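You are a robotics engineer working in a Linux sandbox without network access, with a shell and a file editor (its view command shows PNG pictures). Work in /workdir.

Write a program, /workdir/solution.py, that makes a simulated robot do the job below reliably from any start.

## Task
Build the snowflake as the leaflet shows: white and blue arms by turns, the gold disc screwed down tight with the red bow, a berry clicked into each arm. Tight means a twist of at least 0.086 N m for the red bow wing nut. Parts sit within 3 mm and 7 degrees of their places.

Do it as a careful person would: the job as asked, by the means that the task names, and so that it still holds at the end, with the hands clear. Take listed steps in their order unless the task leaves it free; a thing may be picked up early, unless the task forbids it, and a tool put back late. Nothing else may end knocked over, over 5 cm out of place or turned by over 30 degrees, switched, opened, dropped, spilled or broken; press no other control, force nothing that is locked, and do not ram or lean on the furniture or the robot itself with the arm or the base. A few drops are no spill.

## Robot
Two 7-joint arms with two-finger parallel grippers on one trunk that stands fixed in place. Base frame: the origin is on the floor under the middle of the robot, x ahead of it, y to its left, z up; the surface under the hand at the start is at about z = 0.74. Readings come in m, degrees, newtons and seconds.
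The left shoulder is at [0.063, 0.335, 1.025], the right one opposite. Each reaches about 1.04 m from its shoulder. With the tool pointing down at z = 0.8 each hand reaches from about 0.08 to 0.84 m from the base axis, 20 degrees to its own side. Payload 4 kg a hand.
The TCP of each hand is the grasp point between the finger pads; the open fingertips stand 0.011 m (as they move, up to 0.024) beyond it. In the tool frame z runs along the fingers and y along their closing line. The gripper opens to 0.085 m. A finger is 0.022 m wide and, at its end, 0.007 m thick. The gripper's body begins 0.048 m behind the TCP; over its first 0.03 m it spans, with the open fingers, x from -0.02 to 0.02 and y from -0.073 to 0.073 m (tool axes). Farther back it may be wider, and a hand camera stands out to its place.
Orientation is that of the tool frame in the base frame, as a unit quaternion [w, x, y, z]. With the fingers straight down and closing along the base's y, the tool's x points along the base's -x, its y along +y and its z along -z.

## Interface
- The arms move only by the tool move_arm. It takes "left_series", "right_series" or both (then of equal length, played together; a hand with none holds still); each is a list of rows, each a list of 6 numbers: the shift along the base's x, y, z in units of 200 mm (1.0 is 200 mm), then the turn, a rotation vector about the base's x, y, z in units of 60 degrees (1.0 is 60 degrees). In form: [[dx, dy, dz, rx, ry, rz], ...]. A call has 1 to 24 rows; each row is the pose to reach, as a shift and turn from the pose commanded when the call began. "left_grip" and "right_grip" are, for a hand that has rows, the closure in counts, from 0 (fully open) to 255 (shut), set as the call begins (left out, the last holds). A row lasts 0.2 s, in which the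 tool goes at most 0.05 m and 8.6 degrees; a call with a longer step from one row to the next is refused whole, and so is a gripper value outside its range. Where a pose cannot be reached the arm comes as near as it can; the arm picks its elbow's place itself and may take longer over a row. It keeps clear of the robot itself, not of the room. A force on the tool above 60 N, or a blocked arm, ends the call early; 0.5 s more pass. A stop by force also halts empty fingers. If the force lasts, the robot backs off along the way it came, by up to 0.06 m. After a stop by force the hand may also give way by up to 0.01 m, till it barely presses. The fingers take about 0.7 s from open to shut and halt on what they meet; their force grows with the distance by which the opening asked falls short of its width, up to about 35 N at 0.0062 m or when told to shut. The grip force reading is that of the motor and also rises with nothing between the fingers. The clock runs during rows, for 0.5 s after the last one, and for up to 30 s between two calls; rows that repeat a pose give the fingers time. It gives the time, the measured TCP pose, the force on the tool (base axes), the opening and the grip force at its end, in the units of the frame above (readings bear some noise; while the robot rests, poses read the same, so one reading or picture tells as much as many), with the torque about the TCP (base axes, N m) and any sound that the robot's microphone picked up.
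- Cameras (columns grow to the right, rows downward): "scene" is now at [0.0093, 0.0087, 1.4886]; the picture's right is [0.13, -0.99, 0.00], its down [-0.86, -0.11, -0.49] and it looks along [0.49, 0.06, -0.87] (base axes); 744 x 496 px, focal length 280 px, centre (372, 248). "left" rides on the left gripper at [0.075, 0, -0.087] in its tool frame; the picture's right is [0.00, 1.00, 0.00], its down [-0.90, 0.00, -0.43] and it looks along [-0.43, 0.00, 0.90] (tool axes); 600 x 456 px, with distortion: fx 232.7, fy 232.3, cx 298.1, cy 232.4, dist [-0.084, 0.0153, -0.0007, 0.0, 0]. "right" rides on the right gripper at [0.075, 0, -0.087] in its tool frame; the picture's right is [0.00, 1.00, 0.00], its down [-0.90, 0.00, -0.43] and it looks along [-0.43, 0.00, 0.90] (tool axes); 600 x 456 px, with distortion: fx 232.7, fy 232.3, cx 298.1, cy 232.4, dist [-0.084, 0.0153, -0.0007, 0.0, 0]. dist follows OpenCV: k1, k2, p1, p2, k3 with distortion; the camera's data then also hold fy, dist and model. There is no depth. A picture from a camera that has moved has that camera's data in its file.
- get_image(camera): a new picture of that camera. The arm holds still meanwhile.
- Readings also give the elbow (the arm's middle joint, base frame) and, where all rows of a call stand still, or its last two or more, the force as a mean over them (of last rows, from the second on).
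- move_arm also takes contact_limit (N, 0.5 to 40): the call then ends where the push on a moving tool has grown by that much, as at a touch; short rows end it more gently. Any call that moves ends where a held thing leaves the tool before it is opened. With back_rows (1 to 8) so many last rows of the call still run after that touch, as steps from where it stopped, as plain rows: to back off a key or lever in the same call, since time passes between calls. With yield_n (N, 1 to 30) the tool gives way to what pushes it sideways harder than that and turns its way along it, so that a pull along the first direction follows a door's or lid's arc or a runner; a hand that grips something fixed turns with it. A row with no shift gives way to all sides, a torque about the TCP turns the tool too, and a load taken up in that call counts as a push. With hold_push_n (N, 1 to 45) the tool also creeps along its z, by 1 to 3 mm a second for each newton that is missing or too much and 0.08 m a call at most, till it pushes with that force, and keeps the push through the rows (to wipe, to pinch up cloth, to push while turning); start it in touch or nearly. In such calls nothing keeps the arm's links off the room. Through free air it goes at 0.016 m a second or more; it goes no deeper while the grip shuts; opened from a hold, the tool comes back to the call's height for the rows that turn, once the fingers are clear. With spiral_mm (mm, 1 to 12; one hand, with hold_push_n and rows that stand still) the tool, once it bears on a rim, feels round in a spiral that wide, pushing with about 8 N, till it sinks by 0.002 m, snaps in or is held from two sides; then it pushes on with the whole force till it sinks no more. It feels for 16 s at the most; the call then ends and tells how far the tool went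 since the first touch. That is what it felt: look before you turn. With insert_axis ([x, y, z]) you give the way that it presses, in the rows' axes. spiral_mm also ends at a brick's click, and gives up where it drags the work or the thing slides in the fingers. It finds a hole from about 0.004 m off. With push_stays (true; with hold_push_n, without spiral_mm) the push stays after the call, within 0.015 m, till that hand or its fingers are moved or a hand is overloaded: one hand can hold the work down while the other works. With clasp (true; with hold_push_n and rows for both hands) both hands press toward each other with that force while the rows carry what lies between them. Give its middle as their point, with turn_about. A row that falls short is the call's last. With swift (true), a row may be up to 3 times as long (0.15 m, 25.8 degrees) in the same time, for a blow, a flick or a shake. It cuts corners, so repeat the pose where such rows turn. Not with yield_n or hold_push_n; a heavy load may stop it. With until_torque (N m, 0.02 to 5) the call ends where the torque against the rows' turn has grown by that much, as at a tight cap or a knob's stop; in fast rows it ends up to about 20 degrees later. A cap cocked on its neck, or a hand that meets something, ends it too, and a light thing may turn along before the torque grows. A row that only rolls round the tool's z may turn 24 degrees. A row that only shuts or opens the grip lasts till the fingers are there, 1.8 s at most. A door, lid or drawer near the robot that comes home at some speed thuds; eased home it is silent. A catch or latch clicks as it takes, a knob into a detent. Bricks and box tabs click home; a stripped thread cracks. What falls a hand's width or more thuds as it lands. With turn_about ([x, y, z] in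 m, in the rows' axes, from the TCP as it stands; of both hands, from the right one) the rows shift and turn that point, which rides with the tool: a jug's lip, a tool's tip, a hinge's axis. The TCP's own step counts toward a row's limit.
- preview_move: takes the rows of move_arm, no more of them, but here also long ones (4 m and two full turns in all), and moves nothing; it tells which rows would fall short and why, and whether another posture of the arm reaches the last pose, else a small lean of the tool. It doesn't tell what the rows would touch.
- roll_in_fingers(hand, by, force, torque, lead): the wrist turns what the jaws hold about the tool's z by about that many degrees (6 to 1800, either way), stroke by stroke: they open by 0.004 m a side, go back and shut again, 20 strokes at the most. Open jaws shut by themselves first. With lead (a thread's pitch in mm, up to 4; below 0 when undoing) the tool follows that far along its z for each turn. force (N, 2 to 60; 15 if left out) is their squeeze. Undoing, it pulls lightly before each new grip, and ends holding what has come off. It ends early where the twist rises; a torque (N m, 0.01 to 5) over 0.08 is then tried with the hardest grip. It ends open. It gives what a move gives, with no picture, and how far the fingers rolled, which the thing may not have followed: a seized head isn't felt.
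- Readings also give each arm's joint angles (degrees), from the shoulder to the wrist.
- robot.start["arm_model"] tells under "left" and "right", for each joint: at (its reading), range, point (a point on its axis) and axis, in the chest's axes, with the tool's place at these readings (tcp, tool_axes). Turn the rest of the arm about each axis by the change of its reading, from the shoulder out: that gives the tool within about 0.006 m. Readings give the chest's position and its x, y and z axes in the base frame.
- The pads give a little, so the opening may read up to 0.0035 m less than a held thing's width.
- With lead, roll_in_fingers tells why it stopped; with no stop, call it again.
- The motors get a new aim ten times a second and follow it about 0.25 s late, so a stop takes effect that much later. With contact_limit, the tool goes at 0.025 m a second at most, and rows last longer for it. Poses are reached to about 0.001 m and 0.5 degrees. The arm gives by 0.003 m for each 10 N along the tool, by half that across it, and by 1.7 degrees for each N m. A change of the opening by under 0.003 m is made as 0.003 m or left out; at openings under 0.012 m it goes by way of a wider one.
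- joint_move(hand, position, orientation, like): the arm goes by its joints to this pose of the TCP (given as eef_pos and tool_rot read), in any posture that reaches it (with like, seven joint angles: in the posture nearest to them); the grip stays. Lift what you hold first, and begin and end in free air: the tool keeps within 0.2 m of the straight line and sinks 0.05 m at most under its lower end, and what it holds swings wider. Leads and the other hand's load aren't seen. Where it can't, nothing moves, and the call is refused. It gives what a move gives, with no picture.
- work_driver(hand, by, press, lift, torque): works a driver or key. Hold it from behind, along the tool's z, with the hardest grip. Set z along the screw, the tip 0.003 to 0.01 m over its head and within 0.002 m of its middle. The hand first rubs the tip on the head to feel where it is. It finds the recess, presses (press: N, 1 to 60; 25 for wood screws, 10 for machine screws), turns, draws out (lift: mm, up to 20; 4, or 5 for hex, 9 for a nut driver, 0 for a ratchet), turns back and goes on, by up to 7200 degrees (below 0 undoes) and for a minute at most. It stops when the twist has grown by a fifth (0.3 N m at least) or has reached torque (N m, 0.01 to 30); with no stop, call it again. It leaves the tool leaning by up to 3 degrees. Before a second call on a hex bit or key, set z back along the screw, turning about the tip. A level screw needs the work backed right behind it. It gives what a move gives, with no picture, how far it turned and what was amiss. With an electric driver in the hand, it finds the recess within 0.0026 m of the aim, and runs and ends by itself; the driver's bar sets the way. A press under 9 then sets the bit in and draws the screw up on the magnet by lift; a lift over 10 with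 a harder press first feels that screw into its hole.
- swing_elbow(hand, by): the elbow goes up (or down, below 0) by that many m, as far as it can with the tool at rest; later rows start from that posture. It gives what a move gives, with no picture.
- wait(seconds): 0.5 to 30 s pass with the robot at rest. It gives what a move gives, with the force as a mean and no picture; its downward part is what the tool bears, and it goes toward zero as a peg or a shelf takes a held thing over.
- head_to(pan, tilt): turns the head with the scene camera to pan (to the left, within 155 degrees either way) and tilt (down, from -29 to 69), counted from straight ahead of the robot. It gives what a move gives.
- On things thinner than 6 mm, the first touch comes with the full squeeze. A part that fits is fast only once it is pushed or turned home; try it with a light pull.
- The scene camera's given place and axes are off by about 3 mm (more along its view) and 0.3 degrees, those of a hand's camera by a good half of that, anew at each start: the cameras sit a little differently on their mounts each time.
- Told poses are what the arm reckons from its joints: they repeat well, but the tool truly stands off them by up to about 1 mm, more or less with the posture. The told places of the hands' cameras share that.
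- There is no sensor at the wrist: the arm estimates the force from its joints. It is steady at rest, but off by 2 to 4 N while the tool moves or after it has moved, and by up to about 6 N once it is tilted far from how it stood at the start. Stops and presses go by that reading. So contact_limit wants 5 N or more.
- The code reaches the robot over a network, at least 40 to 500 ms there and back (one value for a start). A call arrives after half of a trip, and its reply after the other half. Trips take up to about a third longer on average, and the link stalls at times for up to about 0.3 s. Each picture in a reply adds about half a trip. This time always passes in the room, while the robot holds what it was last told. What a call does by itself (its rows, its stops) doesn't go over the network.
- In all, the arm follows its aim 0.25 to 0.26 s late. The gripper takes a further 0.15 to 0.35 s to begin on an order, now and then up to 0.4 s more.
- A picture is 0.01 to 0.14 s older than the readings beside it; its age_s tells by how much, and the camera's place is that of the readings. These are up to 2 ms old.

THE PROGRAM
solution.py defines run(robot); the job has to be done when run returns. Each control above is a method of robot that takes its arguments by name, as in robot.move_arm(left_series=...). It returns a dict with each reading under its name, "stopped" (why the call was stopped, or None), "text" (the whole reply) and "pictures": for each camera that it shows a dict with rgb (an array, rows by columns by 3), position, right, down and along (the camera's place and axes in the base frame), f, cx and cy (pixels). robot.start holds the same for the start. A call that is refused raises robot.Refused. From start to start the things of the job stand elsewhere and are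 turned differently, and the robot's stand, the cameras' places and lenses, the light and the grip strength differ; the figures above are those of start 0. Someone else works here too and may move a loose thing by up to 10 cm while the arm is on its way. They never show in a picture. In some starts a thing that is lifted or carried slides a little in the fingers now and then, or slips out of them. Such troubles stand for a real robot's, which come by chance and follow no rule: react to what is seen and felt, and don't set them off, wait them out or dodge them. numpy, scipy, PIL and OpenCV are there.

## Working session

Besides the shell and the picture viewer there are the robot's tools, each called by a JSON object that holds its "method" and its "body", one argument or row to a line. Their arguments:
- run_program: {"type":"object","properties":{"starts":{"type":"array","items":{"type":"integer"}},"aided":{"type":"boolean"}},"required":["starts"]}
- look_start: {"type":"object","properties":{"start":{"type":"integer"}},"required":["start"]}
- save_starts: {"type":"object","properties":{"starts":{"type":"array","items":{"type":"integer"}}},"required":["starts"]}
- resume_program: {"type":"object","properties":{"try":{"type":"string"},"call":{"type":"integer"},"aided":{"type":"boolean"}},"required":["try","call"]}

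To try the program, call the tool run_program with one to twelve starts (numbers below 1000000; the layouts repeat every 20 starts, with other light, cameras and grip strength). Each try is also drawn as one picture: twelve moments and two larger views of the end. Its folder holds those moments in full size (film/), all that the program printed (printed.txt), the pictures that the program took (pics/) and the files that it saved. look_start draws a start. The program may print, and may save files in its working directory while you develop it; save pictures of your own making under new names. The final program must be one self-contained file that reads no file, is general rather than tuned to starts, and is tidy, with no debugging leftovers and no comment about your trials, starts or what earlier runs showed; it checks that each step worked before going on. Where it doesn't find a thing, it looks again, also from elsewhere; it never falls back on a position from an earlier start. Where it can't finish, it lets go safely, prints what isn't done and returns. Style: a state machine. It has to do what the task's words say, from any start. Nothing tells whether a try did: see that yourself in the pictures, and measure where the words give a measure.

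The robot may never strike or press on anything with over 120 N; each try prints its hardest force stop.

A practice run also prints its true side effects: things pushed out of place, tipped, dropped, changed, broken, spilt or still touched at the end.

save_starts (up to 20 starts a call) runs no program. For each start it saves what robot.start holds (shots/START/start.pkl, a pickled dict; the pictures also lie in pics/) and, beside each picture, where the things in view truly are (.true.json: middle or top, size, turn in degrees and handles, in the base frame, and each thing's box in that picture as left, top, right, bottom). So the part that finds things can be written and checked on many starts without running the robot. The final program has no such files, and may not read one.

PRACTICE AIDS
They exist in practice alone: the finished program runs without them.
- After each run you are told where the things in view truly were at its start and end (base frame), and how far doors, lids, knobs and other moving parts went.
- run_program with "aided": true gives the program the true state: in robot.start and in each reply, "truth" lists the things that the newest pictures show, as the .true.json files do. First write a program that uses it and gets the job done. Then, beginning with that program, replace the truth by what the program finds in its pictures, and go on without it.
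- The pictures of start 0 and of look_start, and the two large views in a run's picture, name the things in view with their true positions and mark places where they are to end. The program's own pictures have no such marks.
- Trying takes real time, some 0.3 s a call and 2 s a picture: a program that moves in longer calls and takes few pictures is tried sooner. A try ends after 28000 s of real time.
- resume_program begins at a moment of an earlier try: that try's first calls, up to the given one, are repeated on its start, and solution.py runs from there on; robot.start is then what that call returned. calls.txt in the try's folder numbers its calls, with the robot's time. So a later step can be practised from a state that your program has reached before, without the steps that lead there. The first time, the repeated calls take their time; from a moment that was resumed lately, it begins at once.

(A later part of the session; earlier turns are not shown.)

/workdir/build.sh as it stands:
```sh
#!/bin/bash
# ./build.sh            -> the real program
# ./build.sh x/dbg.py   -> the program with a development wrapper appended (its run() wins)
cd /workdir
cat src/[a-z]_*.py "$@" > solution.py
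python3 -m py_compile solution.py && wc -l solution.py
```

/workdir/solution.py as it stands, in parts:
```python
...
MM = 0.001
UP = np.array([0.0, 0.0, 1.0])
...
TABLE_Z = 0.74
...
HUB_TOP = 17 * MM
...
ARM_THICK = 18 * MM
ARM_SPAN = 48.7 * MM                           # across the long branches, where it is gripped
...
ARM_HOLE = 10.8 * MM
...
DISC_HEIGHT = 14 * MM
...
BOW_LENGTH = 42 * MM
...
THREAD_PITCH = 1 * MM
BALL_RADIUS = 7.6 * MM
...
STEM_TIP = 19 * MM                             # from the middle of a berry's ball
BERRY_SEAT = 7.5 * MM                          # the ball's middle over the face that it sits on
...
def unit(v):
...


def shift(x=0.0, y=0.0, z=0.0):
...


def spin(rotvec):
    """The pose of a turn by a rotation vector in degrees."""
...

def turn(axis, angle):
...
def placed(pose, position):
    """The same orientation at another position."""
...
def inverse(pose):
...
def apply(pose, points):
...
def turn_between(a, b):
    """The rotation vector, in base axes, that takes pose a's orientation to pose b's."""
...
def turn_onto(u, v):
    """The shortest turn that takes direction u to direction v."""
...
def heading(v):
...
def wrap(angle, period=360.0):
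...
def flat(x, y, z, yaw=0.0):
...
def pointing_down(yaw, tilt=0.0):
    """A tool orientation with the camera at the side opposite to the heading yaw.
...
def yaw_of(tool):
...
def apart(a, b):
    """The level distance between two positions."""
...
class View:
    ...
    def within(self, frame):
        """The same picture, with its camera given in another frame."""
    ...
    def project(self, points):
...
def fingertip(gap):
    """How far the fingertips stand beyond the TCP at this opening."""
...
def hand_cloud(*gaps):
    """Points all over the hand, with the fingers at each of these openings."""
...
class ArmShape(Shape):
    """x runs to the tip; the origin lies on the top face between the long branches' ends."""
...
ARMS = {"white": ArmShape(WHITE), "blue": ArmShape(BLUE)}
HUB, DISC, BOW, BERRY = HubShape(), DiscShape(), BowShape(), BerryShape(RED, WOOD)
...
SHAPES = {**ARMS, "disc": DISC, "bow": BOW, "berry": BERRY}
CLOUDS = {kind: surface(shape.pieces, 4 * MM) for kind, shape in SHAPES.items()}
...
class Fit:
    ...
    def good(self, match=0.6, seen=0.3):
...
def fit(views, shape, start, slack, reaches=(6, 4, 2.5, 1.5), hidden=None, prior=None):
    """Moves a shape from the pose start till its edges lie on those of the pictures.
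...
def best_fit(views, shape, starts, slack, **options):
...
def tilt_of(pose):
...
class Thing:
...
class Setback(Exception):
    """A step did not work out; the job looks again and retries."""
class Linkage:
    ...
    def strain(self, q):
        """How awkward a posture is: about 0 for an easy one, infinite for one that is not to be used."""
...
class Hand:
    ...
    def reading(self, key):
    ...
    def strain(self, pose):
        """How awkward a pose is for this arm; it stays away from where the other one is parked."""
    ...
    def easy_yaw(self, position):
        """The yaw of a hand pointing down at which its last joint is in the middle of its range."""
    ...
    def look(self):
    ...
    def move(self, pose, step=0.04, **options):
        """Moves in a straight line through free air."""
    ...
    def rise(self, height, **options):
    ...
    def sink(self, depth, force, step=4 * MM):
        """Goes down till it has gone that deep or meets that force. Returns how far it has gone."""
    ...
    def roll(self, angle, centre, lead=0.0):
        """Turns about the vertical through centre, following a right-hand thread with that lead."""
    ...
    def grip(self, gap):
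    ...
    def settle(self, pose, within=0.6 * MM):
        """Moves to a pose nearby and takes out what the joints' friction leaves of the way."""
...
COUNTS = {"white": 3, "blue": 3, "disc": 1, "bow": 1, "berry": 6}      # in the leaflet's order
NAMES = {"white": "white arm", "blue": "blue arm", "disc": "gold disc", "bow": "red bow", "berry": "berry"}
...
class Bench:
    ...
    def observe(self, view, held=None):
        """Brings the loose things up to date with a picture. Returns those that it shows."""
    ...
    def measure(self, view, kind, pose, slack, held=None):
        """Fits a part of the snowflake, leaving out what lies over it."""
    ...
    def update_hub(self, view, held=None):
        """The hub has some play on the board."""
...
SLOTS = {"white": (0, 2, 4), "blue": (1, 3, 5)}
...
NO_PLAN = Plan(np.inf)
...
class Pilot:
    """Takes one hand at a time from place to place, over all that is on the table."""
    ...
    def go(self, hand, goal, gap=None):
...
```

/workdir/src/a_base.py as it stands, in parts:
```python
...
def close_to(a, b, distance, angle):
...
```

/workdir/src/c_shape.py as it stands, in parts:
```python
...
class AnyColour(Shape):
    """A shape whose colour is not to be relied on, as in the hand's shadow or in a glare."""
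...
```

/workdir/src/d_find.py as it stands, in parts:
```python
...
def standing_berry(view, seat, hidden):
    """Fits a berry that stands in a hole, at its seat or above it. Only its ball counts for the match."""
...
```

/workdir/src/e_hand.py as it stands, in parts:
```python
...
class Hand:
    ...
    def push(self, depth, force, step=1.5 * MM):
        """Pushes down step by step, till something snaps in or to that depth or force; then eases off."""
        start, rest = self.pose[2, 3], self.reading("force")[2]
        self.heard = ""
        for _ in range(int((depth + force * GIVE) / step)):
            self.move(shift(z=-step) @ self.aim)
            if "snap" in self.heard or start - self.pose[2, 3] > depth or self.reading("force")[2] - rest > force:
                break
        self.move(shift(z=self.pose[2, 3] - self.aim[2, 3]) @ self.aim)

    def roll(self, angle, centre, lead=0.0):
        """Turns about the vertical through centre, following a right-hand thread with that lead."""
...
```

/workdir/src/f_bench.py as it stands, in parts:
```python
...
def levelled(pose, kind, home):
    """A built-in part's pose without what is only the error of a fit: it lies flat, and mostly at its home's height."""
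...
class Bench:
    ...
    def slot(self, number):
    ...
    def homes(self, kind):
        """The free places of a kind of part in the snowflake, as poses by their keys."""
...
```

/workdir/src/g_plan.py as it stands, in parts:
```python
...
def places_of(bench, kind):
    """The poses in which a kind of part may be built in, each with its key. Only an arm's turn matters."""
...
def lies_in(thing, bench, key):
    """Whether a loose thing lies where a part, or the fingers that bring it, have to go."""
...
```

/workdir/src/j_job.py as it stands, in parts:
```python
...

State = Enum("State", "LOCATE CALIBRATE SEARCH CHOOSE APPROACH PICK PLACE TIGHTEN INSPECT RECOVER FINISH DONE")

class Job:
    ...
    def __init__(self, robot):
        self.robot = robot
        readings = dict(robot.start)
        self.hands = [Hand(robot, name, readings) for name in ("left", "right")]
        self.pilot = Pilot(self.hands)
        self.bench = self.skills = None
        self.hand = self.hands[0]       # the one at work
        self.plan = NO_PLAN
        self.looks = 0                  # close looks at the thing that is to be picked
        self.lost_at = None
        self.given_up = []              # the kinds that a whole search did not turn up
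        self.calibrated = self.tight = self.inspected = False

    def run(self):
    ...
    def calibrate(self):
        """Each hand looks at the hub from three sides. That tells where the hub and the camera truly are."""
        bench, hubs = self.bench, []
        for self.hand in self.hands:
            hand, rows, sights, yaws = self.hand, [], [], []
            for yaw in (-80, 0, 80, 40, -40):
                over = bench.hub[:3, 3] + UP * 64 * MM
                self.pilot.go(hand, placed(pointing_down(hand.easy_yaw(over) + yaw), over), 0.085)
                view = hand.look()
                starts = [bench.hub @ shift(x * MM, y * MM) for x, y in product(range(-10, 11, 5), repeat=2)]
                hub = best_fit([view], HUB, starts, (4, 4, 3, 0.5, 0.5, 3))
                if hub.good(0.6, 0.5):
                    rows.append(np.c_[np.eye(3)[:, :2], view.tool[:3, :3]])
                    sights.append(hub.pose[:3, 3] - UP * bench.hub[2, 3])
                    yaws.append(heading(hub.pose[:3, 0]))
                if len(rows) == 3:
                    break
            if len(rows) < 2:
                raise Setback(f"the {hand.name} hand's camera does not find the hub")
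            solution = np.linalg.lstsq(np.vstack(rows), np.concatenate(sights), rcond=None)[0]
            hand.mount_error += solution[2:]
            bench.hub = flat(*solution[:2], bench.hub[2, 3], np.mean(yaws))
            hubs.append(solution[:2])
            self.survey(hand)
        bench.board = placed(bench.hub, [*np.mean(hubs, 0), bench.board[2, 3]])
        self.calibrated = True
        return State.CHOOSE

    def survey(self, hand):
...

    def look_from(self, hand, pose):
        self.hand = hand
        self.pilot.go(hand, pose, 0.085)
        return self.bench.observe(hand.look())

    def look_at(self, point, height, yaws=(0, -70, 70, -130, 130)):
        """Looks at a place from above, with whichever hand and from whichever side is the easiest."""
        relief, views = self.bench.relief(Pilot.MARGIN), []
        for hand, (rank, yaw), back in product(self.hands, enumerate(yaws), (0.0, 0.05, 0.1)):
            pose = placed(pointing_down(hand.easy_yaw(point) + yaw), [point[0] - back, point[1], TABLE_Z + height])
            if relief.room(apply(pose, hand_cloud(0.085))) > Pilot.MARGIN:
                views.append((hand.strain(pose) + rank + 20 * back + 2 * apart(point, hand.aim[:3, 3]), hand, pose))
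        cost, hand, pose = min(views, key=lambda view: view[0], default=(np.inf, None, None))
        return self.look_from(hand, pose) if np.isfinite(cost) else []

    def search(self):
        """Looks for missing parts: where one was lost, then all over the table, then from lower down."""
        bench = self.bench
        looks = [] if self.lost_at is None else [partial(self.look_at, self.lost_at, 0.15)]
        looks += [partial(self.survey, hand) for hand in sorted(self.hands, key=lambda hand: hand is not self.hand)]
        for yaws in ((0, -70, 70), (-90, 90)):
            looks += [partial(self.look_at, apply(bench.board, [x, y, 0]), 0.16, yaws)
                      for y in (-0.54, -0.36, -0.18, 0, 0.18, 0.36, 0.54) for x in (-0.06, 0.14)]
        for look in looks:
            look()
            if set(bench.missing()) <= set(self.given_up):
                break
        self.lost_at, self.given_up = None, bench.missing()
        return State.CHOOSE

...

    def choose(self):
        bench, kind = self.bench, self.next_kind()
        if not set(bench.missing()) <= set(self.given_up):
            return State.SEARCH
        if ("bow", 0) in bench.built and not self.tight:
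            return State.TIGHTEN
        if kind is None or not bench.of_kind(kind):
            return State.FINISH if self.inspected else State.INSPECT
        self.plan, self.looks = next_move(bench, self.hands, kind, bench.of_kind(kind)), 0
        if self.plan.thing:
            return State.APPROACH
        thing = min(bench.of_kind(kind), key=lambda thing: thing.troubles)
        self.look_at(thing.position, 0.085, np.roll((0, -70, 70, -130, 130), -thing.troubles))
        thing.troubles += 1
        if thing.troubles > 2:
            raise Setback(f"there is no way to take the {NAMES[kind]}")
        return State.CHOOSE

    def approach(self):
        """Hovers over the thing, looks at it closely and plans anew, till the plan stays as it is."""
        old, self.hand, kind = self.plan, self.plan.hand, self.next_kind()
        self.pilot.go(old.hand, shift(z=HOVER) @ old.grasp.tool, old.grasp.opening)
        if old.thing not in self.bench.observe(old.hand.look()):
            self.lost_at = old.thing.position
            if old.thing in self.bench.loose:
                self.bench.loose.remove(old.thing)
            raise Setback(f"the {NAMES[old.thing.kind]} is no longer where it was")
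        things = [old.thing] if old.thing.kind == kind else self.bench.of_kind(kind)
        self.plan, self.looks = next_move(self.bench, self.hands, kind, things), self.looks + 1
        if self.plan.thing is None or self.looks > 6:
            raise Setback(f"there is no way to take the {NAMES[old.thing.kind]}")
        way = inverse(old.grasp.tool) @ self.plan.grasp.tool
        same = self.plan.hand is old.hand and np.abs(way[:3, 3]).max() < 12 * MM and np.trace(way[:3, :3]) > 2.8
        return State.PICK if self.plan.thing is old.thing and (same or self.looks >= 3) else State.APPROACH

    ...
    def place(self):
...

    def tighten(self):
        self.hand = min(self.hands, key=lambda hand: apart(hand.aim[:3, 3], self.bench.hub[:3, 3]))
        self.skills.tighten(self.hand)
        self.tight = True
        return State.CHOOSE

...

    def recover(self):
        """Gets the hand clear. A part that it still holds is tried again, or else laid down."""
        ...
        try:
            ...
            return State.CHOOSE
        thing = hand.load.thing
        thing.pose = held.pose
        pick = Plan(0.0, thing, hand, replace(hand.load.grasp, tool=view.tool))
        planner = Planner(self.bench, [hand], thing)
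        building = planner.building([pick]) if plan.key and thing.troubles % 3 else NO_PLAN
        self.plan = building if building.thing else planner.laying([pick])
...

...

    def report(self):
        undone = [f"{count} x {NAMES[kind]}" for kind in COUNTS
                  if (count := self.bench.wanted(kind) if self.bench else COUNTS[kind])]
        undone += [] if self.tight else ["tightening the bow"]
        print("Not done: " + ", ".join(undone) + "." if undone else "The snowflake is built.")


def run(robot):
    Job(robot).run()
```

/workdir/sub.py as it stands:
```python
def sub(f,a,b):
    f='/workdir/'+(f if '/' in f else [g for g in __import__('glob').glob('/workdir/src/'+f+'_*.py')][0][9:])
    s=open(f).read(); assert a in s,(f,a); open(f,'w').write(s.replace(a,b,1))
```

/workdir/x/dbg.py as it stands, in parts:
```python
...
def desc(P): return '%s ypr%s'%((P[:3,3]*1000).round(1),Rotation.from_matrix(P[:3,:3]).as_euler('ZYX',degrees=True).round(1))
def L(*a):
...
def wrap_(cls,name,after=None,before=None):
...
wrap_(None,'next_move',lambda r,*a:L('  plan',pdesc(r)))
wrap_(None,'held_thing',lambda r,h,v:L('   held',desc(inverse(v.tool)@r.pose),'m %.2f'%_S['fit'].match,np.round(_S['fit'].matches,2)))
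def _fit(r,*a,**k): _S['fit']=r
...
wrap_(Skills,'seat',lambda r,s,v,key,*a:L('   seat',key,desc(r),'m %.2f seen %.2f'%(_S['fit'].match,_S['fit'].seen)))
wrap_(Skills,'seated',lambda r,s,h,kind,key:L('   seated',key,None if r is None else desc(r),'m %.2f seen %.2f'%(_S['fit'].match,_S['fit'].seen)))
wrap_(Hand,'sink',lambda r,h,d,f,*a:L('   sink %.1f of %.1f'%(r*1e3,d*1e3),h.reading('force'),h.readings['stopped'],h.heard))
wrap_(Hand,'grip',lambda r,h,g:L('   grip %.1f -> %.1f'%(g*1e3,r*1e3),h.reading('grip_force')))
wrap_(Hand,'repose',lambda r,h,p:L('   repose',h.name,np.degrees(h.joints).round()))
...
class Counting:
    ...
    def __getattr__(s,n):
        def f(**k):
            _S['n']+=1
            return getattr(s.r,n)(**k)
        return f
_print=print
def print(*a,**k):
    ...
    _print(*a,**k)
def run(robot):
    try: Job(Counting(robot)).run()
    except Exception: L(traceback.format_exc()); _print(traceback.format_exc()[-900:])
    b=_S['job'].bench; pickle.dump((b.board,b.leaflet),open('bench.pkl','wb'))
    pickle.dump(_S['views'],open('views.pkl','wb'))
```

```bash
cd /workdir && cat > src/i_skills.py <<'E'
# ---------------------------------------------------------------- handling the parts

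HOVER = 50 * MM
HALF_TURN = 180.0


@dataclass
class Load:
    thing: Thing
    grasp: Grasp
    pose: np.ndarray        # in the tool frame
    misses: int = 0


@dataclass
class Fitting:
    """How a kind of part is brought over its place."""
    anchor: tuple           # the point that has to meet its counterpart
    lift: float             # the height over its seat at which it hangs free
    within: float           # how near it has to come
    askew: float            # by how many degrees it may be off
    slack: tuple            # how far it may have slid in the fingers


ARM_FITTING = Fitting((-35 * MM, 0, -ARM_THICK), 19.5 * MM, 0.6 * MM, 1.2, (3, 2, 3, 3, 5, 3))
FITTINGS = {"white": ARM_FITTING, "blue": ARM_FITTING,
            "disc": Fitting((0, 0, 0), 24.5 * MM, 0.4 * MM, 2.0, (0.5, 1, 2, 0.5, 2, 0.01)),
            "bow": Fitting((0, 0, 0), 10.5 * MM, 0.4 * MM, 3.5, (0.1, 1, 2, 0.3, 1, 0.3)),
            "berry": Fitting((0, 0, -STEM_TIP), 14 * MM, 0.5 * MM, 3.0, (0.05, 1, 2, 2, 1, 0.5))}


def held_thing(hand, view, pixels=1.2):
    """The thing in the hand. Its pose there is revised if the picture shows it off by more than these pixels.

    A small thing does not show how far away it is, so it is taken to slide with its weight: along z here.
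    """
    load, kind = hand.load, hand.load.thing.kind
    if not load.grasp.widths[0] < hand.gap < load.grasp.widths[1]:
        raise Setback(f"the {NAMES[kind]} is not in the fingers")
    squash = hand.gap / ARM_SPAN if load.grasp.builds else 1.0
    shape = ArmShape(ARMS[kind].mix, squash) if kind in SLOTS else AnyColour(SHAPES[kind])
    frame = turn_onto(UP, [max(0.0, -view.tool[2, 0]), 0, -view.tool[2, 2]])
    near, expected, slack = view.within(view.tool @ frame), inverse(frame) @ load.pose, FITTINGS[kind].slack
    options = dict(slack=slack, hidden=[view.fingers * (kind == "disc")], reaches=(3, 2, 1.5))
    seen = fit([near], shape, expected, **options)
    if not seen.good(0.7):
        slid = [placed(turn("y", angle * slack[4]) @ expected, expected[:3, 3] + [x * slack[0] * MM, 0, z * MM])
                for x, z, angle in product((-1, 1), (-3, 0, 3, 6, 9), (-2, 0, 2))]
        other = best_fit([near], shape, slid, **options)
        seen = other if other.match > seen.match + 0.15 else seen
    moved = near.project(apply(seen.pose, CLOUDS[kind])) - near.project(apply(expected, CLOUDS[kind]))
    if seen.good(0.55) and (kind in SLOTS or np.linalg.norm(moved, axis=1).max() > pixels):
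        load.pose = frame @ seen.pose
    elif kind in SLOTS and not seen.good(0.3):
        raise Setback(f"the {NAMES[kind]} is not to be seen in the fingers")
    return Thing(kind, view.tool @ load.pose)


class Skills:
    """Picking parts up, laying them down and building them in."""

    def __init__(self, bench, pilot):
        self.bench, self.pilot = bench, pilot

    def pick(self, plan):
        hand, thing, grasp = plan.hand, plan.thing, plan.grasp
        self.pilot.go(hand, shift(z=28 * MM) @ grasp.tool, grasp.opening)
        hand.settle(shift(z=28 * MM) @ grasp.tool, 1 * MM)
        if hand.sink(28 * MM, 6) < 25 * MM:
            raise Setback(f"the fingers met something on the way to the {NAMES[thing.kind]}")
        shape = AnyColour(DISC) if thing.kind == "disc" else SHAPES[thing.kind]
        seen = fit([hand.look()], shape, thing.pose, (2, 2, 0.3, 1, 1, 0.01 if thing.kind == "disc" else 4))
        if not seen.good(0.4, 0.2):
            raise Setback(f"the {NAMES[thing.kind]} is not between the fingers")
        tool = placed(grasp.tool, grasp.tool[:3, 3] + (seen.pose - thing.pose)[:3, 3] * [1, 1, 0])
        hand.settle(shift(z=max(0.0, hand.pose[2, 3] - tool[2, 3])) @ tool, 1 * MM)
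        in_tool = inverse(hand.pose) @ seen.pose
        in_tool[1, 3] = (inverse(grasp.tool) @ thing.pose)[1, 3]
        for gap in grasp.squeezes:
            hand.grip(gap)
        if not grasp.widths[0] < hand.gap < grasp.widths[1]:
            raise Setback(f"the fingers did not close on the {NAMES[thing.kind]}")
        self.bench.loose.remove(thing)
        hand.load = Load(thing, grasp, in_tool)
        hand.rise(HOVER)
        held_thing(hand, hand.look(), 0.0)

    def release(self, hand, height=HOVER):
        """Opens the fingers and lifts them clear."""
        opening, hand.load = hand.load.grasp.opening, None
        hand.grip(opening)
        hand.rise(height)

    def lay(self, hand, place):
        thing = hand.load.thing
        self.pilot.go(hand, shift(z=25 * MM) @ place @ inverse(hand.load.pose))
        pose = held_thing(hand, hand.look()).pose
        hand.sink(pose[2, 3] - place[2, 3], 5)
        thing.pose, thing.distance = hand.pose @ hand.load.pose, np.inf
        thing.layings += 1
        self.bench.loose.append(thing)
        self.release(hand)
        self.bench.observe(hand.look())

    def seat(self, view, key, held=None):
        """The pose in which a part is to sit, measured from the part that takes it."""
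        bench = self.bench
        if key[0] in ("arm", "disc"):
            bench.update_hub(view, held)
            return bench.slot(key[1]) if key[0] == "arm" else bench.hub @ shift(z=ARM_THICK - HUB_TOP)
        if key[0] == "bow":
            base, slack, offset = bench.built["disc", 0], (2, 2, 0.1, 0.1, 0.1, 0.01), (0, 0, DISC_HEIGHT)
        else:
            base, slack, offset = bench.built["arm", key[1]], (2, 2, 0.7, 1, 1.5, 3), (ARM_HOLE, 0, BERRY_SEAT)
        seen = bench.measure(view, base.kind, base.pose, slack, held)
        if not seen.good(0.5, 0.2):
            return shift(*apply(base.pose, offset))
        base.pose = levelled(seen.pose, base.kind, base.pose)
        return shift(*apply(seen.pose, offset))

    def bring(self, hand, key, place):
        """Brings the held part right over its seat, going by pictures that show both.

        After a miss it aims a little to the front or the back, where the pictures are the least sure.
        """
        kind = hand.load.thing.kind
        fitting = FITTINGS[kind]
        self.pilot.go(hand, shift(z=fitting.lift + 10 * MM) @ place @ inverse(hand.load.pose))
        aside = unit(hand.aim[:3, 0] * [1, 1, 0]) * (0, 1, -1)[hand.load.misses % 3] * MM
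        for attempt in range(8):
            view = hand.look()
            held = held_thing(hand, view)
            seat = self.seat(view, key, held)
            swing = spin(turn_between(held.pose, seat)) if kind in SLOTS else turn_onto(held.pose[:3, 2], UP)
            askew = not close_to(swing, np.eye(4), MM, fitting.askew * (1 + attempt / 4))
            anchor, target = apply(held.pose, fitting.anchor), apply(seat, fitting.anchor) + UP * fitting.lift + aside
            over = apart(anchor, target) < fitting.within * (1 + attempt / 6) and abs(anchor - target)[2] < 1.2 * MM
            if over and not askew:
                return
            tool = shift(*target) @ (swing if askew else np.eye(4)) @ shift(*-anchor) @ hand.aim
            if askew and self.bench.relief(0.0).room(apply(tool, hand_cloud(hand.gap))) < 5 * MM:
                raise Setback(f"the {NAMES[kind]} has turned too far in the fingers")
            hand.move(tool)
        raise Setback(f"the {NAMES[kind]} does not come to rest over its place")

    def sight(self, view, kind, key):
        """A part of the snowflake as a picture shows it, and its seat; the part is None if it is not there."""
        seat = self.seat(view, key, self.bench.built.get(key))
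        if kind == "bow":
            starts = [seat @ flat(0, 0, z * MM, yaw) for yaw in range(0, 180, 20) for z in (0, 5)]
            seen = best_fit([view], BOW, starts, (0.3, 0.3, 3, 1, 1, 20))
        elif kind == "berry":
            seen = standing_berry(view, seat[:3, 3], None)
        else:
            seen = self.bench.measure(view, kind, seat, (2, 2, 2, 3, 3, 4 if kind in SLOTS else 0.01))
        return seen.pose if seen.good(0.5, 0.25) else None, seat

    def seated(self, hand, kind, key):
        """Looks at a part in the snowflake and notes where it is. Returns its pose as seen from its seat."""
        pose, seat = self.sight(hand.look(), kind, key)
        if pose is None:
            self.bench.built.pop(key, None)
            raise Setback(f"the {NAMES[kind]} is not to be seen in its place")
        self.bench.built.setdefault(key, Thing(kind, pose)).pose = levelled(pose, kind, seat)
        return inverse(seat) @ pose

    def press(self, hand, point, depth, force):
        """Presses on a point with the shut fingertips."""
        over = placed(pointing_down(hand.easy_yaw(point)), point + UP * (fingertip(0) + 5 * MM))
        self.pilot.go(hand, over, 0.0)
        hand.settle(over)
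        hand.rise(-2 * MM)
        hand.push(3 * MM + depth, force)
        hand.rise(HOVER)
        hand.grip(50 * MM)

    def build_arm(self, hand, key, place):
        kind = hand.load.thing.kind
        self.bring(hand, key, place)
        if hand.sink(ARM_FITTING.lift, 7) < ARM_FITTING.lift - 6 * MM:
            raise Setback("the arm does not go into its slot")
        self.release(hand)
        for presses_left in (2, 1, 0):
            off = self.seated(hand, kind, key)
            in_slot, tail = apart(off[:3, 3], [0, 0]) < 3 * MM, apply(off, [-30 * MM, 0, 0])
            if in_slot and tail[2] < 1.5 * MM and tilt_of(off) < 3:
                return
            if in_slot and presses_left:
                self.press(hand, apply(self.bench.slot(key[1]), tail), tail[2] + 2 * MM, 6)
        del self.bench.built[key]
        raise Setback("the arm does not sit in its slot")

    def build_disc(self, hand, key, place):
        self.bring(hand, key, place)
        lift = FITTINGS["disc"].lift
        if hand.sink(lift + 2 * MM, 7) < lift - 4 * MM:
            raise Setback("the disc does not go down over the stud")
        self.release(hand)
        if not close_to(self.seated(hand, "disc", key), np.eye(4), 4 * MM, 6):
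            del self.bench.built[key]
            raise Setback("the disc does not sit on the stud")

    def build_bow(self, hand, key, place):
        """Sets the bow on the stud and starts its thread."""
        easy, lift = hand.easy_yaw(place[:3, 3]), FITTINGS["bow"].lift
        self.bring(hand, key, place @ turn("z", easy + 120 - yaw_of(place @ inverse(hand.load.pose))))
        if not 1.5 * MM < hand.sink(lift, 6, 3 * MM) < lift - 1 * MM:
            raise Setback("the bow does not meet the stud")
        try:
            hand.roll(-210, apply(hand.pose, hand.load.pose[:3, 3]), THREAD_PITCH)
        finally:
            self.release(hand, 20 * MM)
        self.seated(hand, "bow", key)

    def build_berry(self, hand, key, place):
        """Sets the stem into the hole and pushes the berry home, as far as the fingers have room."""
        self.bring(hand, key, place)
        gone = hand.sink(7 * MM, 6, 2 * MM)
        if gone < 4.5 * MM:
            raise Setback("the berry's stem does not find the hole")
        room = self.bench.relief(1.5 * MM).room(apply(hand.pose, hand_cloud(hand.gap)))
        try:
            snapped = hand.push(min(FITTINGS["berry"].lift + 2 * MM - gone, room), 22)
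        finally:
            self.release(hand)
        if snapped:
            home = self.seated(hand, "berry", key)[2, 3] < 2.5 * MM
            self.bench.built[key].fast = home
        else:
            self.bench.observe(hand.look())

    def fasten_bow(self, hand, key):
        """Screws the bow down by half turns, till it twists out of line with the fingers.

        Held by the wings' ends with 20 N, that takes some 0.3 N m: well over what counts as tight.
        """
        bow = self.bench.built[key]
        centre = apply(self.bench.built["disc", 0].pose, [0, 0, DISC_HEIGHT + 27 * MM])
        easy = hand.easy_yaw(centre)
        self.pilot.go(hand, placed(pointing_down(easy + 60), centre + UP * 25 * MM), 53 * MM)
        self.seated(hand, "bow", key)
        for _ in range(22):
            yaw = easy + 60 + wrap(heading(bow.pose[:3, 0]) + 30 - easy, HALF_TURN)
            hand.roll(yaw - easy - wrap(yaw_of(hand.aim) - easy), centre)
            hand.settle(placed(pointing_down(yaw), centre))
            hand.aim = placed(pointing_down(yaw), centre)
            width = hand.grip(39 * MM)
            if abs(width - BOW_LENGTH) > 1.5 * MM:
                raise Setback("the fingers did not close on the bow's wings")
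            while yaw > easy - 70 and abs(hand.gap - width) < 0.5 * MM:
                hand.roll(-30, centre, THREAD_PITCH)
                yaw -= 30
            hand.grip(53 * MM)
            height = self.seated(hand, "bow", key)[2, 3]
            if abs(wrap(heading(bow.pose[:3, 0]) + 90 - yaw, HALF_TURN)) > 12:
                hand.rise(30 * MM)
                bow.fast = height < 2.5 * MM
                return

    def fasten_berry(self, hand, key):
        """Presses on a berry that stands in its hole, till it clicks or bears the whole force at its seat."""
        berry = self.bench.built[key]
        over = berry.position + UP * (HOVER + 20 * MM)
        self.pilot.go(hand, placed(pointing_down(hand.easy_yaw(over)), over), 50 * MM)
        height = self.seated(hand, "berry", key)[2, 3]
        self.press(hand, berry.position + UP * BALL_RADIUS, max(height, 0.0) + 3 * MM, 30)
        berry.fast = self.seated(hand, "berry", key)[2, 3] < 2 * MM


E
cat > /tmp/ed3.py <<'E'
import sys; sys.path.insert(0,'/workdir')
from sub import sub
sub('e','''        """Pushes down step by step, till something snaps in or to that depth or force; then eases off."""''',
'''        """Pushes down step by step to that depth or force, and eases off. A snap ends it; tells if there was one."""''')
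sub('e','''        self.move(shift(z=self.pose[2, 3] - self.aim[2, 3]) @ self.aim)
''','''        self.move(shift(z=self.pose[2, 3] - self.aim[2, 3]) @ self.aim)
        return "snap" in self.heard
''')
sub('j','PLACE TIGHTEN INSPECT','PLACE FASTEN INSPECT')
sub('j','''        self.calibrated = self.tight = self.inspected = False
''','''        self.astray = []                # the built-in parts that the last look did not show in their places
        self.calibrated = self.inspected = False
''')
s=open('/workdir/src/j_job.py').read()
a=s.index('    def look_from('); b=s.index('    def search(')
s=s[:a]+'''    def look_from(self, hand, pose):
        self.hand = hand
        self.pilot.go(hand, pose, 0.085)
        view = hand.look()
        self.bench.observe(view)
        return view

    def look_at(self, point, height, yaws=(0, -70, 70, -130, 130)):
        """Looks at a place from above, with whichever hand and from whichever side is the easiest."""
        relief, views = self.bench.relief(Pilot.MARGIN), []
        for hand, (rank, yaw), back in product(self.hands, enumerate(yaws), (0.0, 0.05, 0.1)):
            pose = placed(pointing_down(hand.easy_yaw(point) + yaw), [point[0] - back, point[1], TABLE_Z + height])
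            if relief.room(apply(pose, hand_cloud(0.085))) > Pilot.MARGIN:
                views.append((hand.strain(pose) + rank + 20 * back + 2 * apart(point, hand.aim[:3, 3]), hand, pose))
        cost, hand, pose = min(views, key=lambda view: view[0], default=(np.inf, None, None))
        return self.look_from(hand, pose) if np.isfinite(cost) else None

'''+s[b:]
s=s.replace('''        if ("bow", 0) in bench.built and not self.tight:
            return State.TIGHTEN
''','''        if self.to_fasten():
            return State.FASTEN
''')
s=s.replace('''    def choose(self):''','''    def to_fasten(self):
        """The key of a bow or berry that is in its place but not yet fast."""
        return next((key for key, thing in self.bench.built.items()
                     if thing.kind in FASTENED and not thing.fast and thing.troubles < 5), None)

    def choose(self):''')
s=s.replace('''            raise Setback(f"the {NAMES[old.thing.kind]} is no longer where it was")
''','''            return State.CHOOSE
''')
s=s.replace('''        way = inverse(old.grasp.tool) @ self.plan.grasp.tool
        same = self.plan.hand is old.hand and np.abs(way[:3, 3]).max() < 12 * MM and np.trace(way[:3, :3]) > 2.8
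''','''        same = self.plan.hand is old.hand and close_to(self.plan.grasp.tool, old.grasp.tool, 15 * MM, 26)
''')
a=s.index('    def tighten('); b=s.index('    def recover(')
s=s[:a]+'''    def fasten(self):
        key = self.to_fasten()
        thing = self.bench.built[key]
        thing.troubles += 1

        def effort(hand):
            over = placed(pointing_down(hand.easy_yaw(thing.position)), thing.position + UP * 30 * MM)
            return hand.strain(over) + 3 * apart(hand.aim[:3, 3], thing.position)

        self.hand, self.inspected = min(self.hands, key=effort), False
        getattr(self.skills, f"fasten_{thing.kind}")(self.hand, key)
        return State.CHOOSE

    def inspect(self):
        """Looks at the snowflake once more, from several sides. A berry that is gone is looked for again."""
        bench = self.bench
        self.inspected, self.astray = True, list(bench.built)
        for yaws in ((0, -70, 70), (-110, -70), (110, 70)):
            view = self.astray and self.look_at(bench.hub[:3, 3], 0.13, yaws)
            for key in list(self.astray) if view else ():
                pose, seat = self.skills.sight(view, bench.built[key].kind, key)
                if pose is not None and close_to(pose, seat, 3 * MM, 7 if key[0] == "arm" else 360):
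                    self.astray.remove(key)
        for key in [key for key in self.astray if key[0] == "berry"]:
            self.astray.remove(key)
            del bench.built[key]
        return State.CHOOSE

'''+s[b:]
s=s.replace('''        thing = hand.load.thing
        thing.pose = held.pose
''','''        thing = hand.load.thing
        thing.pose = held.pose
        hand.load.misses += 1
''').replace("if plan.key and thing.troubles % 3 else NO_PLAN","if plan.key and hand.load.misses % 3 else NO_PLAN")
a=s.index('    def report('); b=s.index('def run(robot)')
s=s[:a]+'''    def report(self):
        built = self.bench.built if self.bench else {}
        kinds = [thing.kind for thing in built.values()]
        undone = [f"{count - kinds.count(kind)} x {NAMES[kind]} not built in"
                  for kind, count in COUNTS.items() if kinds.count(kind) < count]
        undone += [f"a {NAMES[thing.kind]} is not fast" for thing in built.values()
                   if thing.kind in FASTENED and not thing.fast]
        undone += [f"a {NAMES[built[key].kind]} is out of place" for key in self.astray if key in built]
        print("Not done: " + "; ".join(undone) + "." if undone else "The snowflake is built.")


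'''+s[b:]
open('/workdir/src/j_job.py','w').write(s)
s=open('/workdir/x/dbg.py').read()
s=s.replace("lambda r,h,v:L('   held'","lambda r,h,v,*a:L('   held'")
s=s.replace("wrap_(Hand,'grip'","""wrap_(Hand,'push',lambda r,h,d,f:L('   push %.1f %d N'%(d*1e3,f),r,desc(h.pose),'peak',_S.get('peak')),lambda h,*a:_S.update(peak=[]))
wrap_(Hand,'travel',lambda r,h,*a:_S.get('peak',[]).append(round(float(h.reading('force')[2]))))
wrap_(Hand,'can_follow',lambda r,h,p:r or L('   cannot follow',h.name,np.degrees(h.joints).round(),desc(p[-1]),_S['last']['text'][:150]))
wrap_(Skills,'sight',lambda r,s,v,kind,key:L('   sight',key,None if r[0] is None else desc(inverse(r[1])@r[0]),'m %.2f seen %.2f'%(_S['fit'].match,_S['fit'].seen)))
wrap_(Bench,'adopt',lambda r,b,t:r and L('   ADOPT',t.kind,desc(t.pose)))
wrap_(None,'standing_berry',_fit)
wrap_(Hand,'grip'""")
s='\n'.join(l for l in s.split('\n') if "wrap_(Skills,'seated'" not in l)
s=s.replace("            return getattr(s.r,n)(**k)","            _S['last']=r=getattr(s.r,n)(**k)\n            if n=='swing_elbow': L('   swing')\n            return r")
s=s.replace("    b=_S['job'].bench;","    b=_S['job'].bench; _print('cpu %.0f'%time.process_time());")
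open('/workdir/x/dbg.py','w').write(s)
E
python3 /tmp/ed3.py && ./build.sh x/dbg.py && python3 -m pyflakes solution.py 2>/dev/null | head; awk 'length>120 {print FILENAME": "FNR": "length}' src/*.py; for k in berry bow disc; do echo == $k; ./py x/t12.py $k 022_start47 022_start33 022_start22 | cut -c1-330 | head -16; done
```

```text
2135 solution.py
src/g_plan.py: 194: 121
src/g_plan.py: 218: 121
== berry
80:[0.2 0.1 0.1 r1 m0.96] 81:[-0.1 -0.1 -0.3 r0 m0.82] 82:[-0.8 -0.6 -0.5 r3 m0.54]
91:[-0.0 0.1 0.0 r1 m1.00] 93:[-0.1 0.1 0.0 r0 m0.96] 94:[-0.1 -0.1 -0.1 r0 m0.81] 95:[-0.1 -0.0 -0.1 r0 m0.90]
103:[-0.0 -0.0 0.1 r1 m0.95] 104:[-0.1 0.0 -0.1 r0 m0.76] 105:[-0.0 0.1 -0.1 r0 m0.95] 106:[0.1 0.1 -0.1 r0 m0.93]
113:[0.0 -0.0 0.2 r0 m0.90] 114:[-0.0 0.5 -0.1 r1 m0.73] 115:[0.1 0.6 0.2 r0 m0.68] 116:[-0.0 -0.2 0.0 r1 m0.76] 117:[-0.0 -0.1 0.0 r0 m0.82] 118:[0.0 0.4 0.2 r1 m0.68] 119:[-0.3 0.1 -0.4 r0 m0.76] 120:[-0.2 -0.1 -0.4 r1 m0.65] 121:[-0.1 -0.3 -0.3 r1 m0.75] 122:[-0.1 -0.0 -0.3 r1 m0.73] 123:[-0.1 -0.1 -0.3 r1 m0.76] 124:[-0.3 -0
130:[0.0 0.0 0.3 r0 m0.91] 131:[0.0 -0.0 -0.1 r0 m0.95]
245:[-0.1 -0.0 0.1 r0 m0.80] 246:[0.2 0.6 0.4 r2 m0.79] 247:[-0.1 0.1 0.2 r0 m0.84] 248:[-0.2 0.1 0.0 r0 m0.82] 249:[-0.2 0.1 -0.0 r1 m0.85] 250:[-0.1 0.1 -0.1 r0 m0.93]
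276:[-0.0 0.2 0.1 r2 m0.94] 277:[-0.0 0.1 -0.0 r0 m0.96] 278:[0.0 0.1 -0.0 r0 m0.93] 279:[-0.0 -0.0 -0.1 r0 m0.68] 281:[-0.2 0.1 -0.1 r0 m0.84]
285:[0.0 0.1 -0.0 r1 m0.99] 286:[-0.1 -0.2 -0.0 r1 m0.91] 287:[0.0 0.1 -0.1 r0 m0.89] 288:[0.0 0.0 -0.2 r0 m0.85]
307:[-0.0 0.1 -0.0 r1 m0.95] 308:[-0.1 0.8 -0.1 r2 m0.84] 309:[-0.0 0.1 -0.1 r1 m0.80] 310:[0.1 0.4 -0.0 r1 m0.80] 311:[-0.3 -0.7 -0.6 r1 m0.68] 312:[-0.1 -0.5 0.0 r1 m0.70] 313:[-0.0 -0.5 0.1 r1 m0.72] 314:[-0.0 -0.6 -0.0 r1 m0.70] 315:[-0.1 -0.1 -0.0 r0 m0.62] 316:[-0.1 0.0 -0.0 r1 m0.96]
323:[0.0 0.0 -0.0 r1 m0.94] 325:[-0.0 0.1 0.0 r1 m0.90]
78:[0.0 0.1 -0.1 r1 m0.93] 79:[-0.0 -0.2 -0.0 r0 m0.90] 80:[0.0 -0.0 -0.2 r0 m0.72] 81:[0.0 -0.0 -0.2 r0 m0.80]
91:[-0.1 0.0 0.1 r0 m1.00] 92:[0.0 0.0 -0.3 r0 m0.81] 93:[-0.1 0.1 -0.3 r0 m0.94] 94:[0.1 -0.0 -0.3 r0 m0.94]
105:[-0.0 0.1 0.1 r1 m0.96] 106:[-0.0 -0.8 -0.1 r2 m0.88] 107:[0.1 0.4 -0.0 r1 m0.71] 108:[0.1 -0.5 -0.0 r2 m0.78] 109:[-0.2 -0.2 -0.2 r1 m0.83] 110:[-0.2 -0.2 -0.1 r1 m0.88] 112:[-0.0 -0.0 -0.2 r0 m0.94] 113:[1.3 -0.5 1.6 r2 m0.78] 114:[1.2 -0.3 1.6 r1 m0.87] 115:[1.3 -0.5 1.6 r2 m0.94] 117:[1.1 -0.6 2.0 r2 m0.80] 118:[1.1 -0.6
137:[-0.1 0.1 0.2 r1 m0.97] 138:[-0.7 0.6 0.1 r3 m0.62] 140:[-0.1 0.4 -0.1 r1 m0.82] 141:[-0.1 0.6 -0.4 r2 m0.78] 142:[-0.2 -0.1 -0.2 r0 m0.85] 143:[-0.2 -0.2 -0.4 r0 m0.85] 144:[-0.4 -0.6 -0.6 r1 m0.64] 145:[-0.1 -0.1 -0.2 r0 m0.72] 146:[-0.4 -0.1 -0.6 r0 m0.84] 148:[-0.3 0.2 -0.4 r1 m0.74] 149:[-0.3 0.2 -0.4 r1 m0.81] 150:[-0.
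159:[0.2 0.0 -0.4 r1 m0.97] 160:[-0.1 -0.5 -0.1 r1 m0.80] 162:[-0.1 -0.5 -0.1 r1 m0.83]
165:[0.1 -0.0 -0.1 r1 m0.99] 166:[-0.1 -0.5 -0.3 r1 m0.65] 167:[-0.0 -0.1 -0.2 r0 m0.89] 168:[-0.1 -0.2 -0.2 r0 m0.80] 169:[-0.1 -0.4 -0.2 r1 m0.71] 170:[0.0 -0.4 -0.1 r1 m0.69] 171:[-0.0 -0.3 -0.1 r1 m0.75]
== bow
58:[-0.0 0.0 -0.1 r0 m0.85] 59:[-0.0 0.0 -0.0 r0 m0.86] 60:[-0.0 -0.0 0.1 r0 m0.83] 61:[-0.0 -0.0 0.0 r0 m0.86] 62:[-0.0 -0.0 0.1 r0 m0.83] 63:[-0.0 0.0 0.0 r0 m0.86] 64:[-0.0 -0.1 0.0 r0 m0.84]
55:[-0.0 -0.0 -0.0 r0 m0.83] 56:[-0.0 -0.1 0.1 r0 m0.83] 57:[-0.0 -0.0 0.1 r0 m0.89]
58:[-0.0 0.1 0.1 r0 m0.87] 59:[-0.0 -0.0 0.1 r0 m0.80] 60:[-0.0 -0.1 0.1 r0 m0.82] 61:[-0.0 -0.0 0.1 r0 m0.80] 62:[-0.0 -0.0 0.1 r0 m0.74]
== disc
50:[0.3 -0.1 -0.5 r0 m0.87] 51:[0.2 0.0 0.0 r0 m0.73] 52:[0.0 0.0 0.1 r0 m0.76] 53:[0.1 0.0 0.0 r0 m0.73] 54:[0.0 0.0 0.1 r0 m0.73]
49:[0.1 -0.1 0.0 r0 m0.95] 50:[-0.0 0.1 0.1 r0 m0.88] 51:[0.1 0.1 -0.2 r0 m0.85]
49:[0.1 -0.1 -0.4 r1 m0.96] 50:[-0.1 0.0 0.2 r0 m0.81] 51:[0.1 0.0 -0.1 r0 m0.88] 52:[0.0 0.0 0.0 r0 m0.86] 53:[-0.0 0.0 0.1 r0 m0.85] 54:[0.2 0.0 -0.1 r0 m0.88]
```

```bash
cd /workdir && python3 - <<'E'
import sys; sys.path.insert(0,'/workdir')
from sub import sub
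sub('i','pixels=1.2','pixels=1.6')
sub('g','''        others = [thing for thing in self.bench.loose if thing is not self.thing]
        taken = {key for key in self.bench.homes(self.thing.kind) for thing in others if lies_in(thing, self.bench, key)}
        options = [(0.0, pose, key) for pose, key in places_of(self.bench, self.thing.kind) if key not in taken]
''','''        bench, kind = self.bench, self.thing.kind
        taken = {key for key in bench.homes(kind) for thing in bench.loose
                 if thing is not self.thing and lies_in(thing, bench, key)}
        options = [(0.0, pose, key) for pose, key in places_of(bench, kind) if key not in taken]
''')
sub('g','''        for x, y, side in product(np.arange(-0.09, 0.125, 0.035), (0.165, 0.2, 0.235, 0.27, 0.305, 0.44, 0.48), (1, -1)):
''','''        for x, y, side in product(self.SPOTS_X, self.SPOTS_Y, (1, -1)):
''')
sub('g','''
    def __init__(self, bench, hands, thing):''','''    SPOTS_X = np.arange(-0.09, 0.125, 0.035)        # where a thing may be laid down, seen from the hub
    SPOTS_Y = (0.165, 0.2, 0.235, 0.27, 0.305, 0.44, 0.48)

    def __init__(self, bench, hands, thing):''')
E
./build.sh x/dbg.py
```

```text
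2138 solution.py
```

{"method": "run_program", "body": {
  "starts": [40,51]
}}

```text
start 40: the program ran to its end; ended at 1079 s after 805 calls; force stops 0; side effects: none; picture: runs/024_start40/film.png
truly, at the start (base frame, m): white snowflake arm middle [0.359, 0.386, 0.749], turned 97.0 degrees; blue snowflake arm middle [0.36, 0.235, 0.758], turned -90.0 degrees; white snowflake arm middle [0.36, 0.165, 0.758], turned -90.0 degrees; blue snowflake arm middle [0.346, -0.116, 0.758], turned -147.0 degrees; white snowflake arm middle [0.359, -0.235, 0.758], turned -90.0 degrees; blue snowflake arm middle [0.318, -0.333, 0.758], turned -173.0 degrees; gold cover disc middle [0.48, -0.19, 0.756], turned -90.0 degrees; red berry peg middle [0.464, 0.376, 0.746], turned 86.0 degrees; red berry peg middle [0.502, 0.276, 0.757], turned 70.0 degrees; red berry peg middle [0.58, 0.321, 0.746], turned -148.0 degrees; red berry peg middle [0.476, -0.054, 0.757], turned -78.0 degrees; red berry peg middle [0.416, -0.079, 0.757], turned 156.0 degrees; red berry peg middle [0.478, 0.175, 0.765], turned -90.0 degrees; red bow wing nut middle [0.501, -0.264, 0.756], turned 73.0 degrees; snowflake hub middle [0.378, 0.0, 0.769], turned -90.0 degrees; snowflake work board middle [0.388, 0.0, 0.751], turned -90.0 degrees
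truly, at the end (base frame, m): white snowflake arm middle [0.342, -0.063, 0.758], turned 150.0 degrees; blue snowflake arm middle [0.307, 0.001, 0.758], turned 89.0 degrees; white snowflake arm middle [0.344, 0.062, 0.758], turned 29.0 degrees; blue snowflake arm middle [0.416, 0.06, 0.758], turned -31.0 degrees; white snowflake arm middle [0.451, -0.002, 0.758], turned -91.0 degrees; blue snowflake arm middle [0.412, -0.063, 0.758], turned -153.0 degrees; gold cover disc middle [0.379, -0.001, 0.774], turned -93.0 degrees; red berry peg middle [0.416, -0.071, 0.769], turned -76.0 degrees; red berry peg middle [0.338, -0.07, 0.77], turned 95.0 degrees; red berry peg middle [0.42, 0.067, 0.769], turned -65.0 degrees; red berry peg middle [0.299, 0.001, 0.769], turned 65.0 degrees; red berry peg middle [0.34, 0.069, 0.769], turned 165.0 degrees; red berry peg middle [0.459, -0.002, 0.769], turned -89.0 degrees; red bow wing nut middle [0.379, -0.001, 0.788], turned 138.0 degrees
1079 The snowflake is built.
cpu 97

start 51: the program ran to its end; ended at 1540 s after 1103 calls; force stops 0; side effects: none; picture: runs/024_start51/film.png
truly, at the start (base frame, m): white snowflake arm middle [0.455, 0.196, 0.758], turned 161.0 degrees; blue snowflake arm middle [0.509, 0.085, 0.758], turned -90.0 degrees; white snowflake arm middle [0.509, 0.015, 0.758], turned -90.0 degrees; blue snowflake arm middle [0.492, -0.263, 0.758], turned -35.0 degrees; white snowflake arm middle [0.51, -0.385, 0.758], turned -90.0 degrees; blue snowflake arm middle [0.609, -0.454, 0.758], turned -158.0 degrees; gold cover disc middle [0.63, -0.34, 0.756], turned -90.0 degrees; red berry peg middle [0.572, 0.15, 0.757], turned -13.0 degrees; red berry peg middle [0.664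, 0.134, 0.757], turned 86.0 degrees; red berry peg middle [0.728, 0.119, 0.746], turned -38.0 degrees; red berry peg middle [0.615, -0.196, 0.757], turned 100.0 degrees; red berry peg middle [0.715, 0.095, 0.746], turned 12.0 degrees; red berry peg middle [0.663, 0.078, 0.757], turned -166.0 degrees; red bow wing nut middle [0.472, -0.527, 0.747], turned 177.0 degrees; snowflake hub middle [0.528, -0.15, 0.769], turned -90.0 degrees; snowflake work board middle [0.538, -0.15, 0.751], turned -90.0 degrees
truly, at the end (base frame, m): white snowflake arm middle [0.493, -0.087, 0.758], turned 29.0 degrees; blue snowflake arm middle [0.563, -0.213, 0.758], turned -151.0 degrees; white snowflake arm middle [0.489, -0.212, 0.758], turned 147.0 degrees; blue snowflake arm middle [0.454, -0.149, 0.758], turned 89.0 degrees; white snowflake arm middle [0.599, -0.151, 0.758], turned -91.0 degrees; blue snowflake arm middle [0.563, -0.088, 0.758], turned -30.0 degrees; gold cover disc middle [0.527, -0.151, 0.774], turned -70.0 degrees; red berry peg middle [0.567, -0.221, 0.769], turned 13.0 degrees; red berry peg middle [0.489, -0.08, 0.769], turned 75.0 degrees; red berry peg middle [0.608, -0.152, 0.769], turned -137.0 degrees; red berry peg middle [0.484, -0.219, 0.769], turned -135.0 degrees; red berry peg middle [0.445, -0.149, 0.769], turned -160.0 degrees; red bow wing nut middle [0.528, -0.15, 0.788], turned 117.0 degrees; snowflake hub middle [0.528, -0.15, 0.769], turned -91.0 degrees; snowflake work board middle [0.538, -0.15, 0.751], turned -90.0 degrees
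304 place: the disc does not go down over the stud
1540 The snowflake is built.
cpu 205
```

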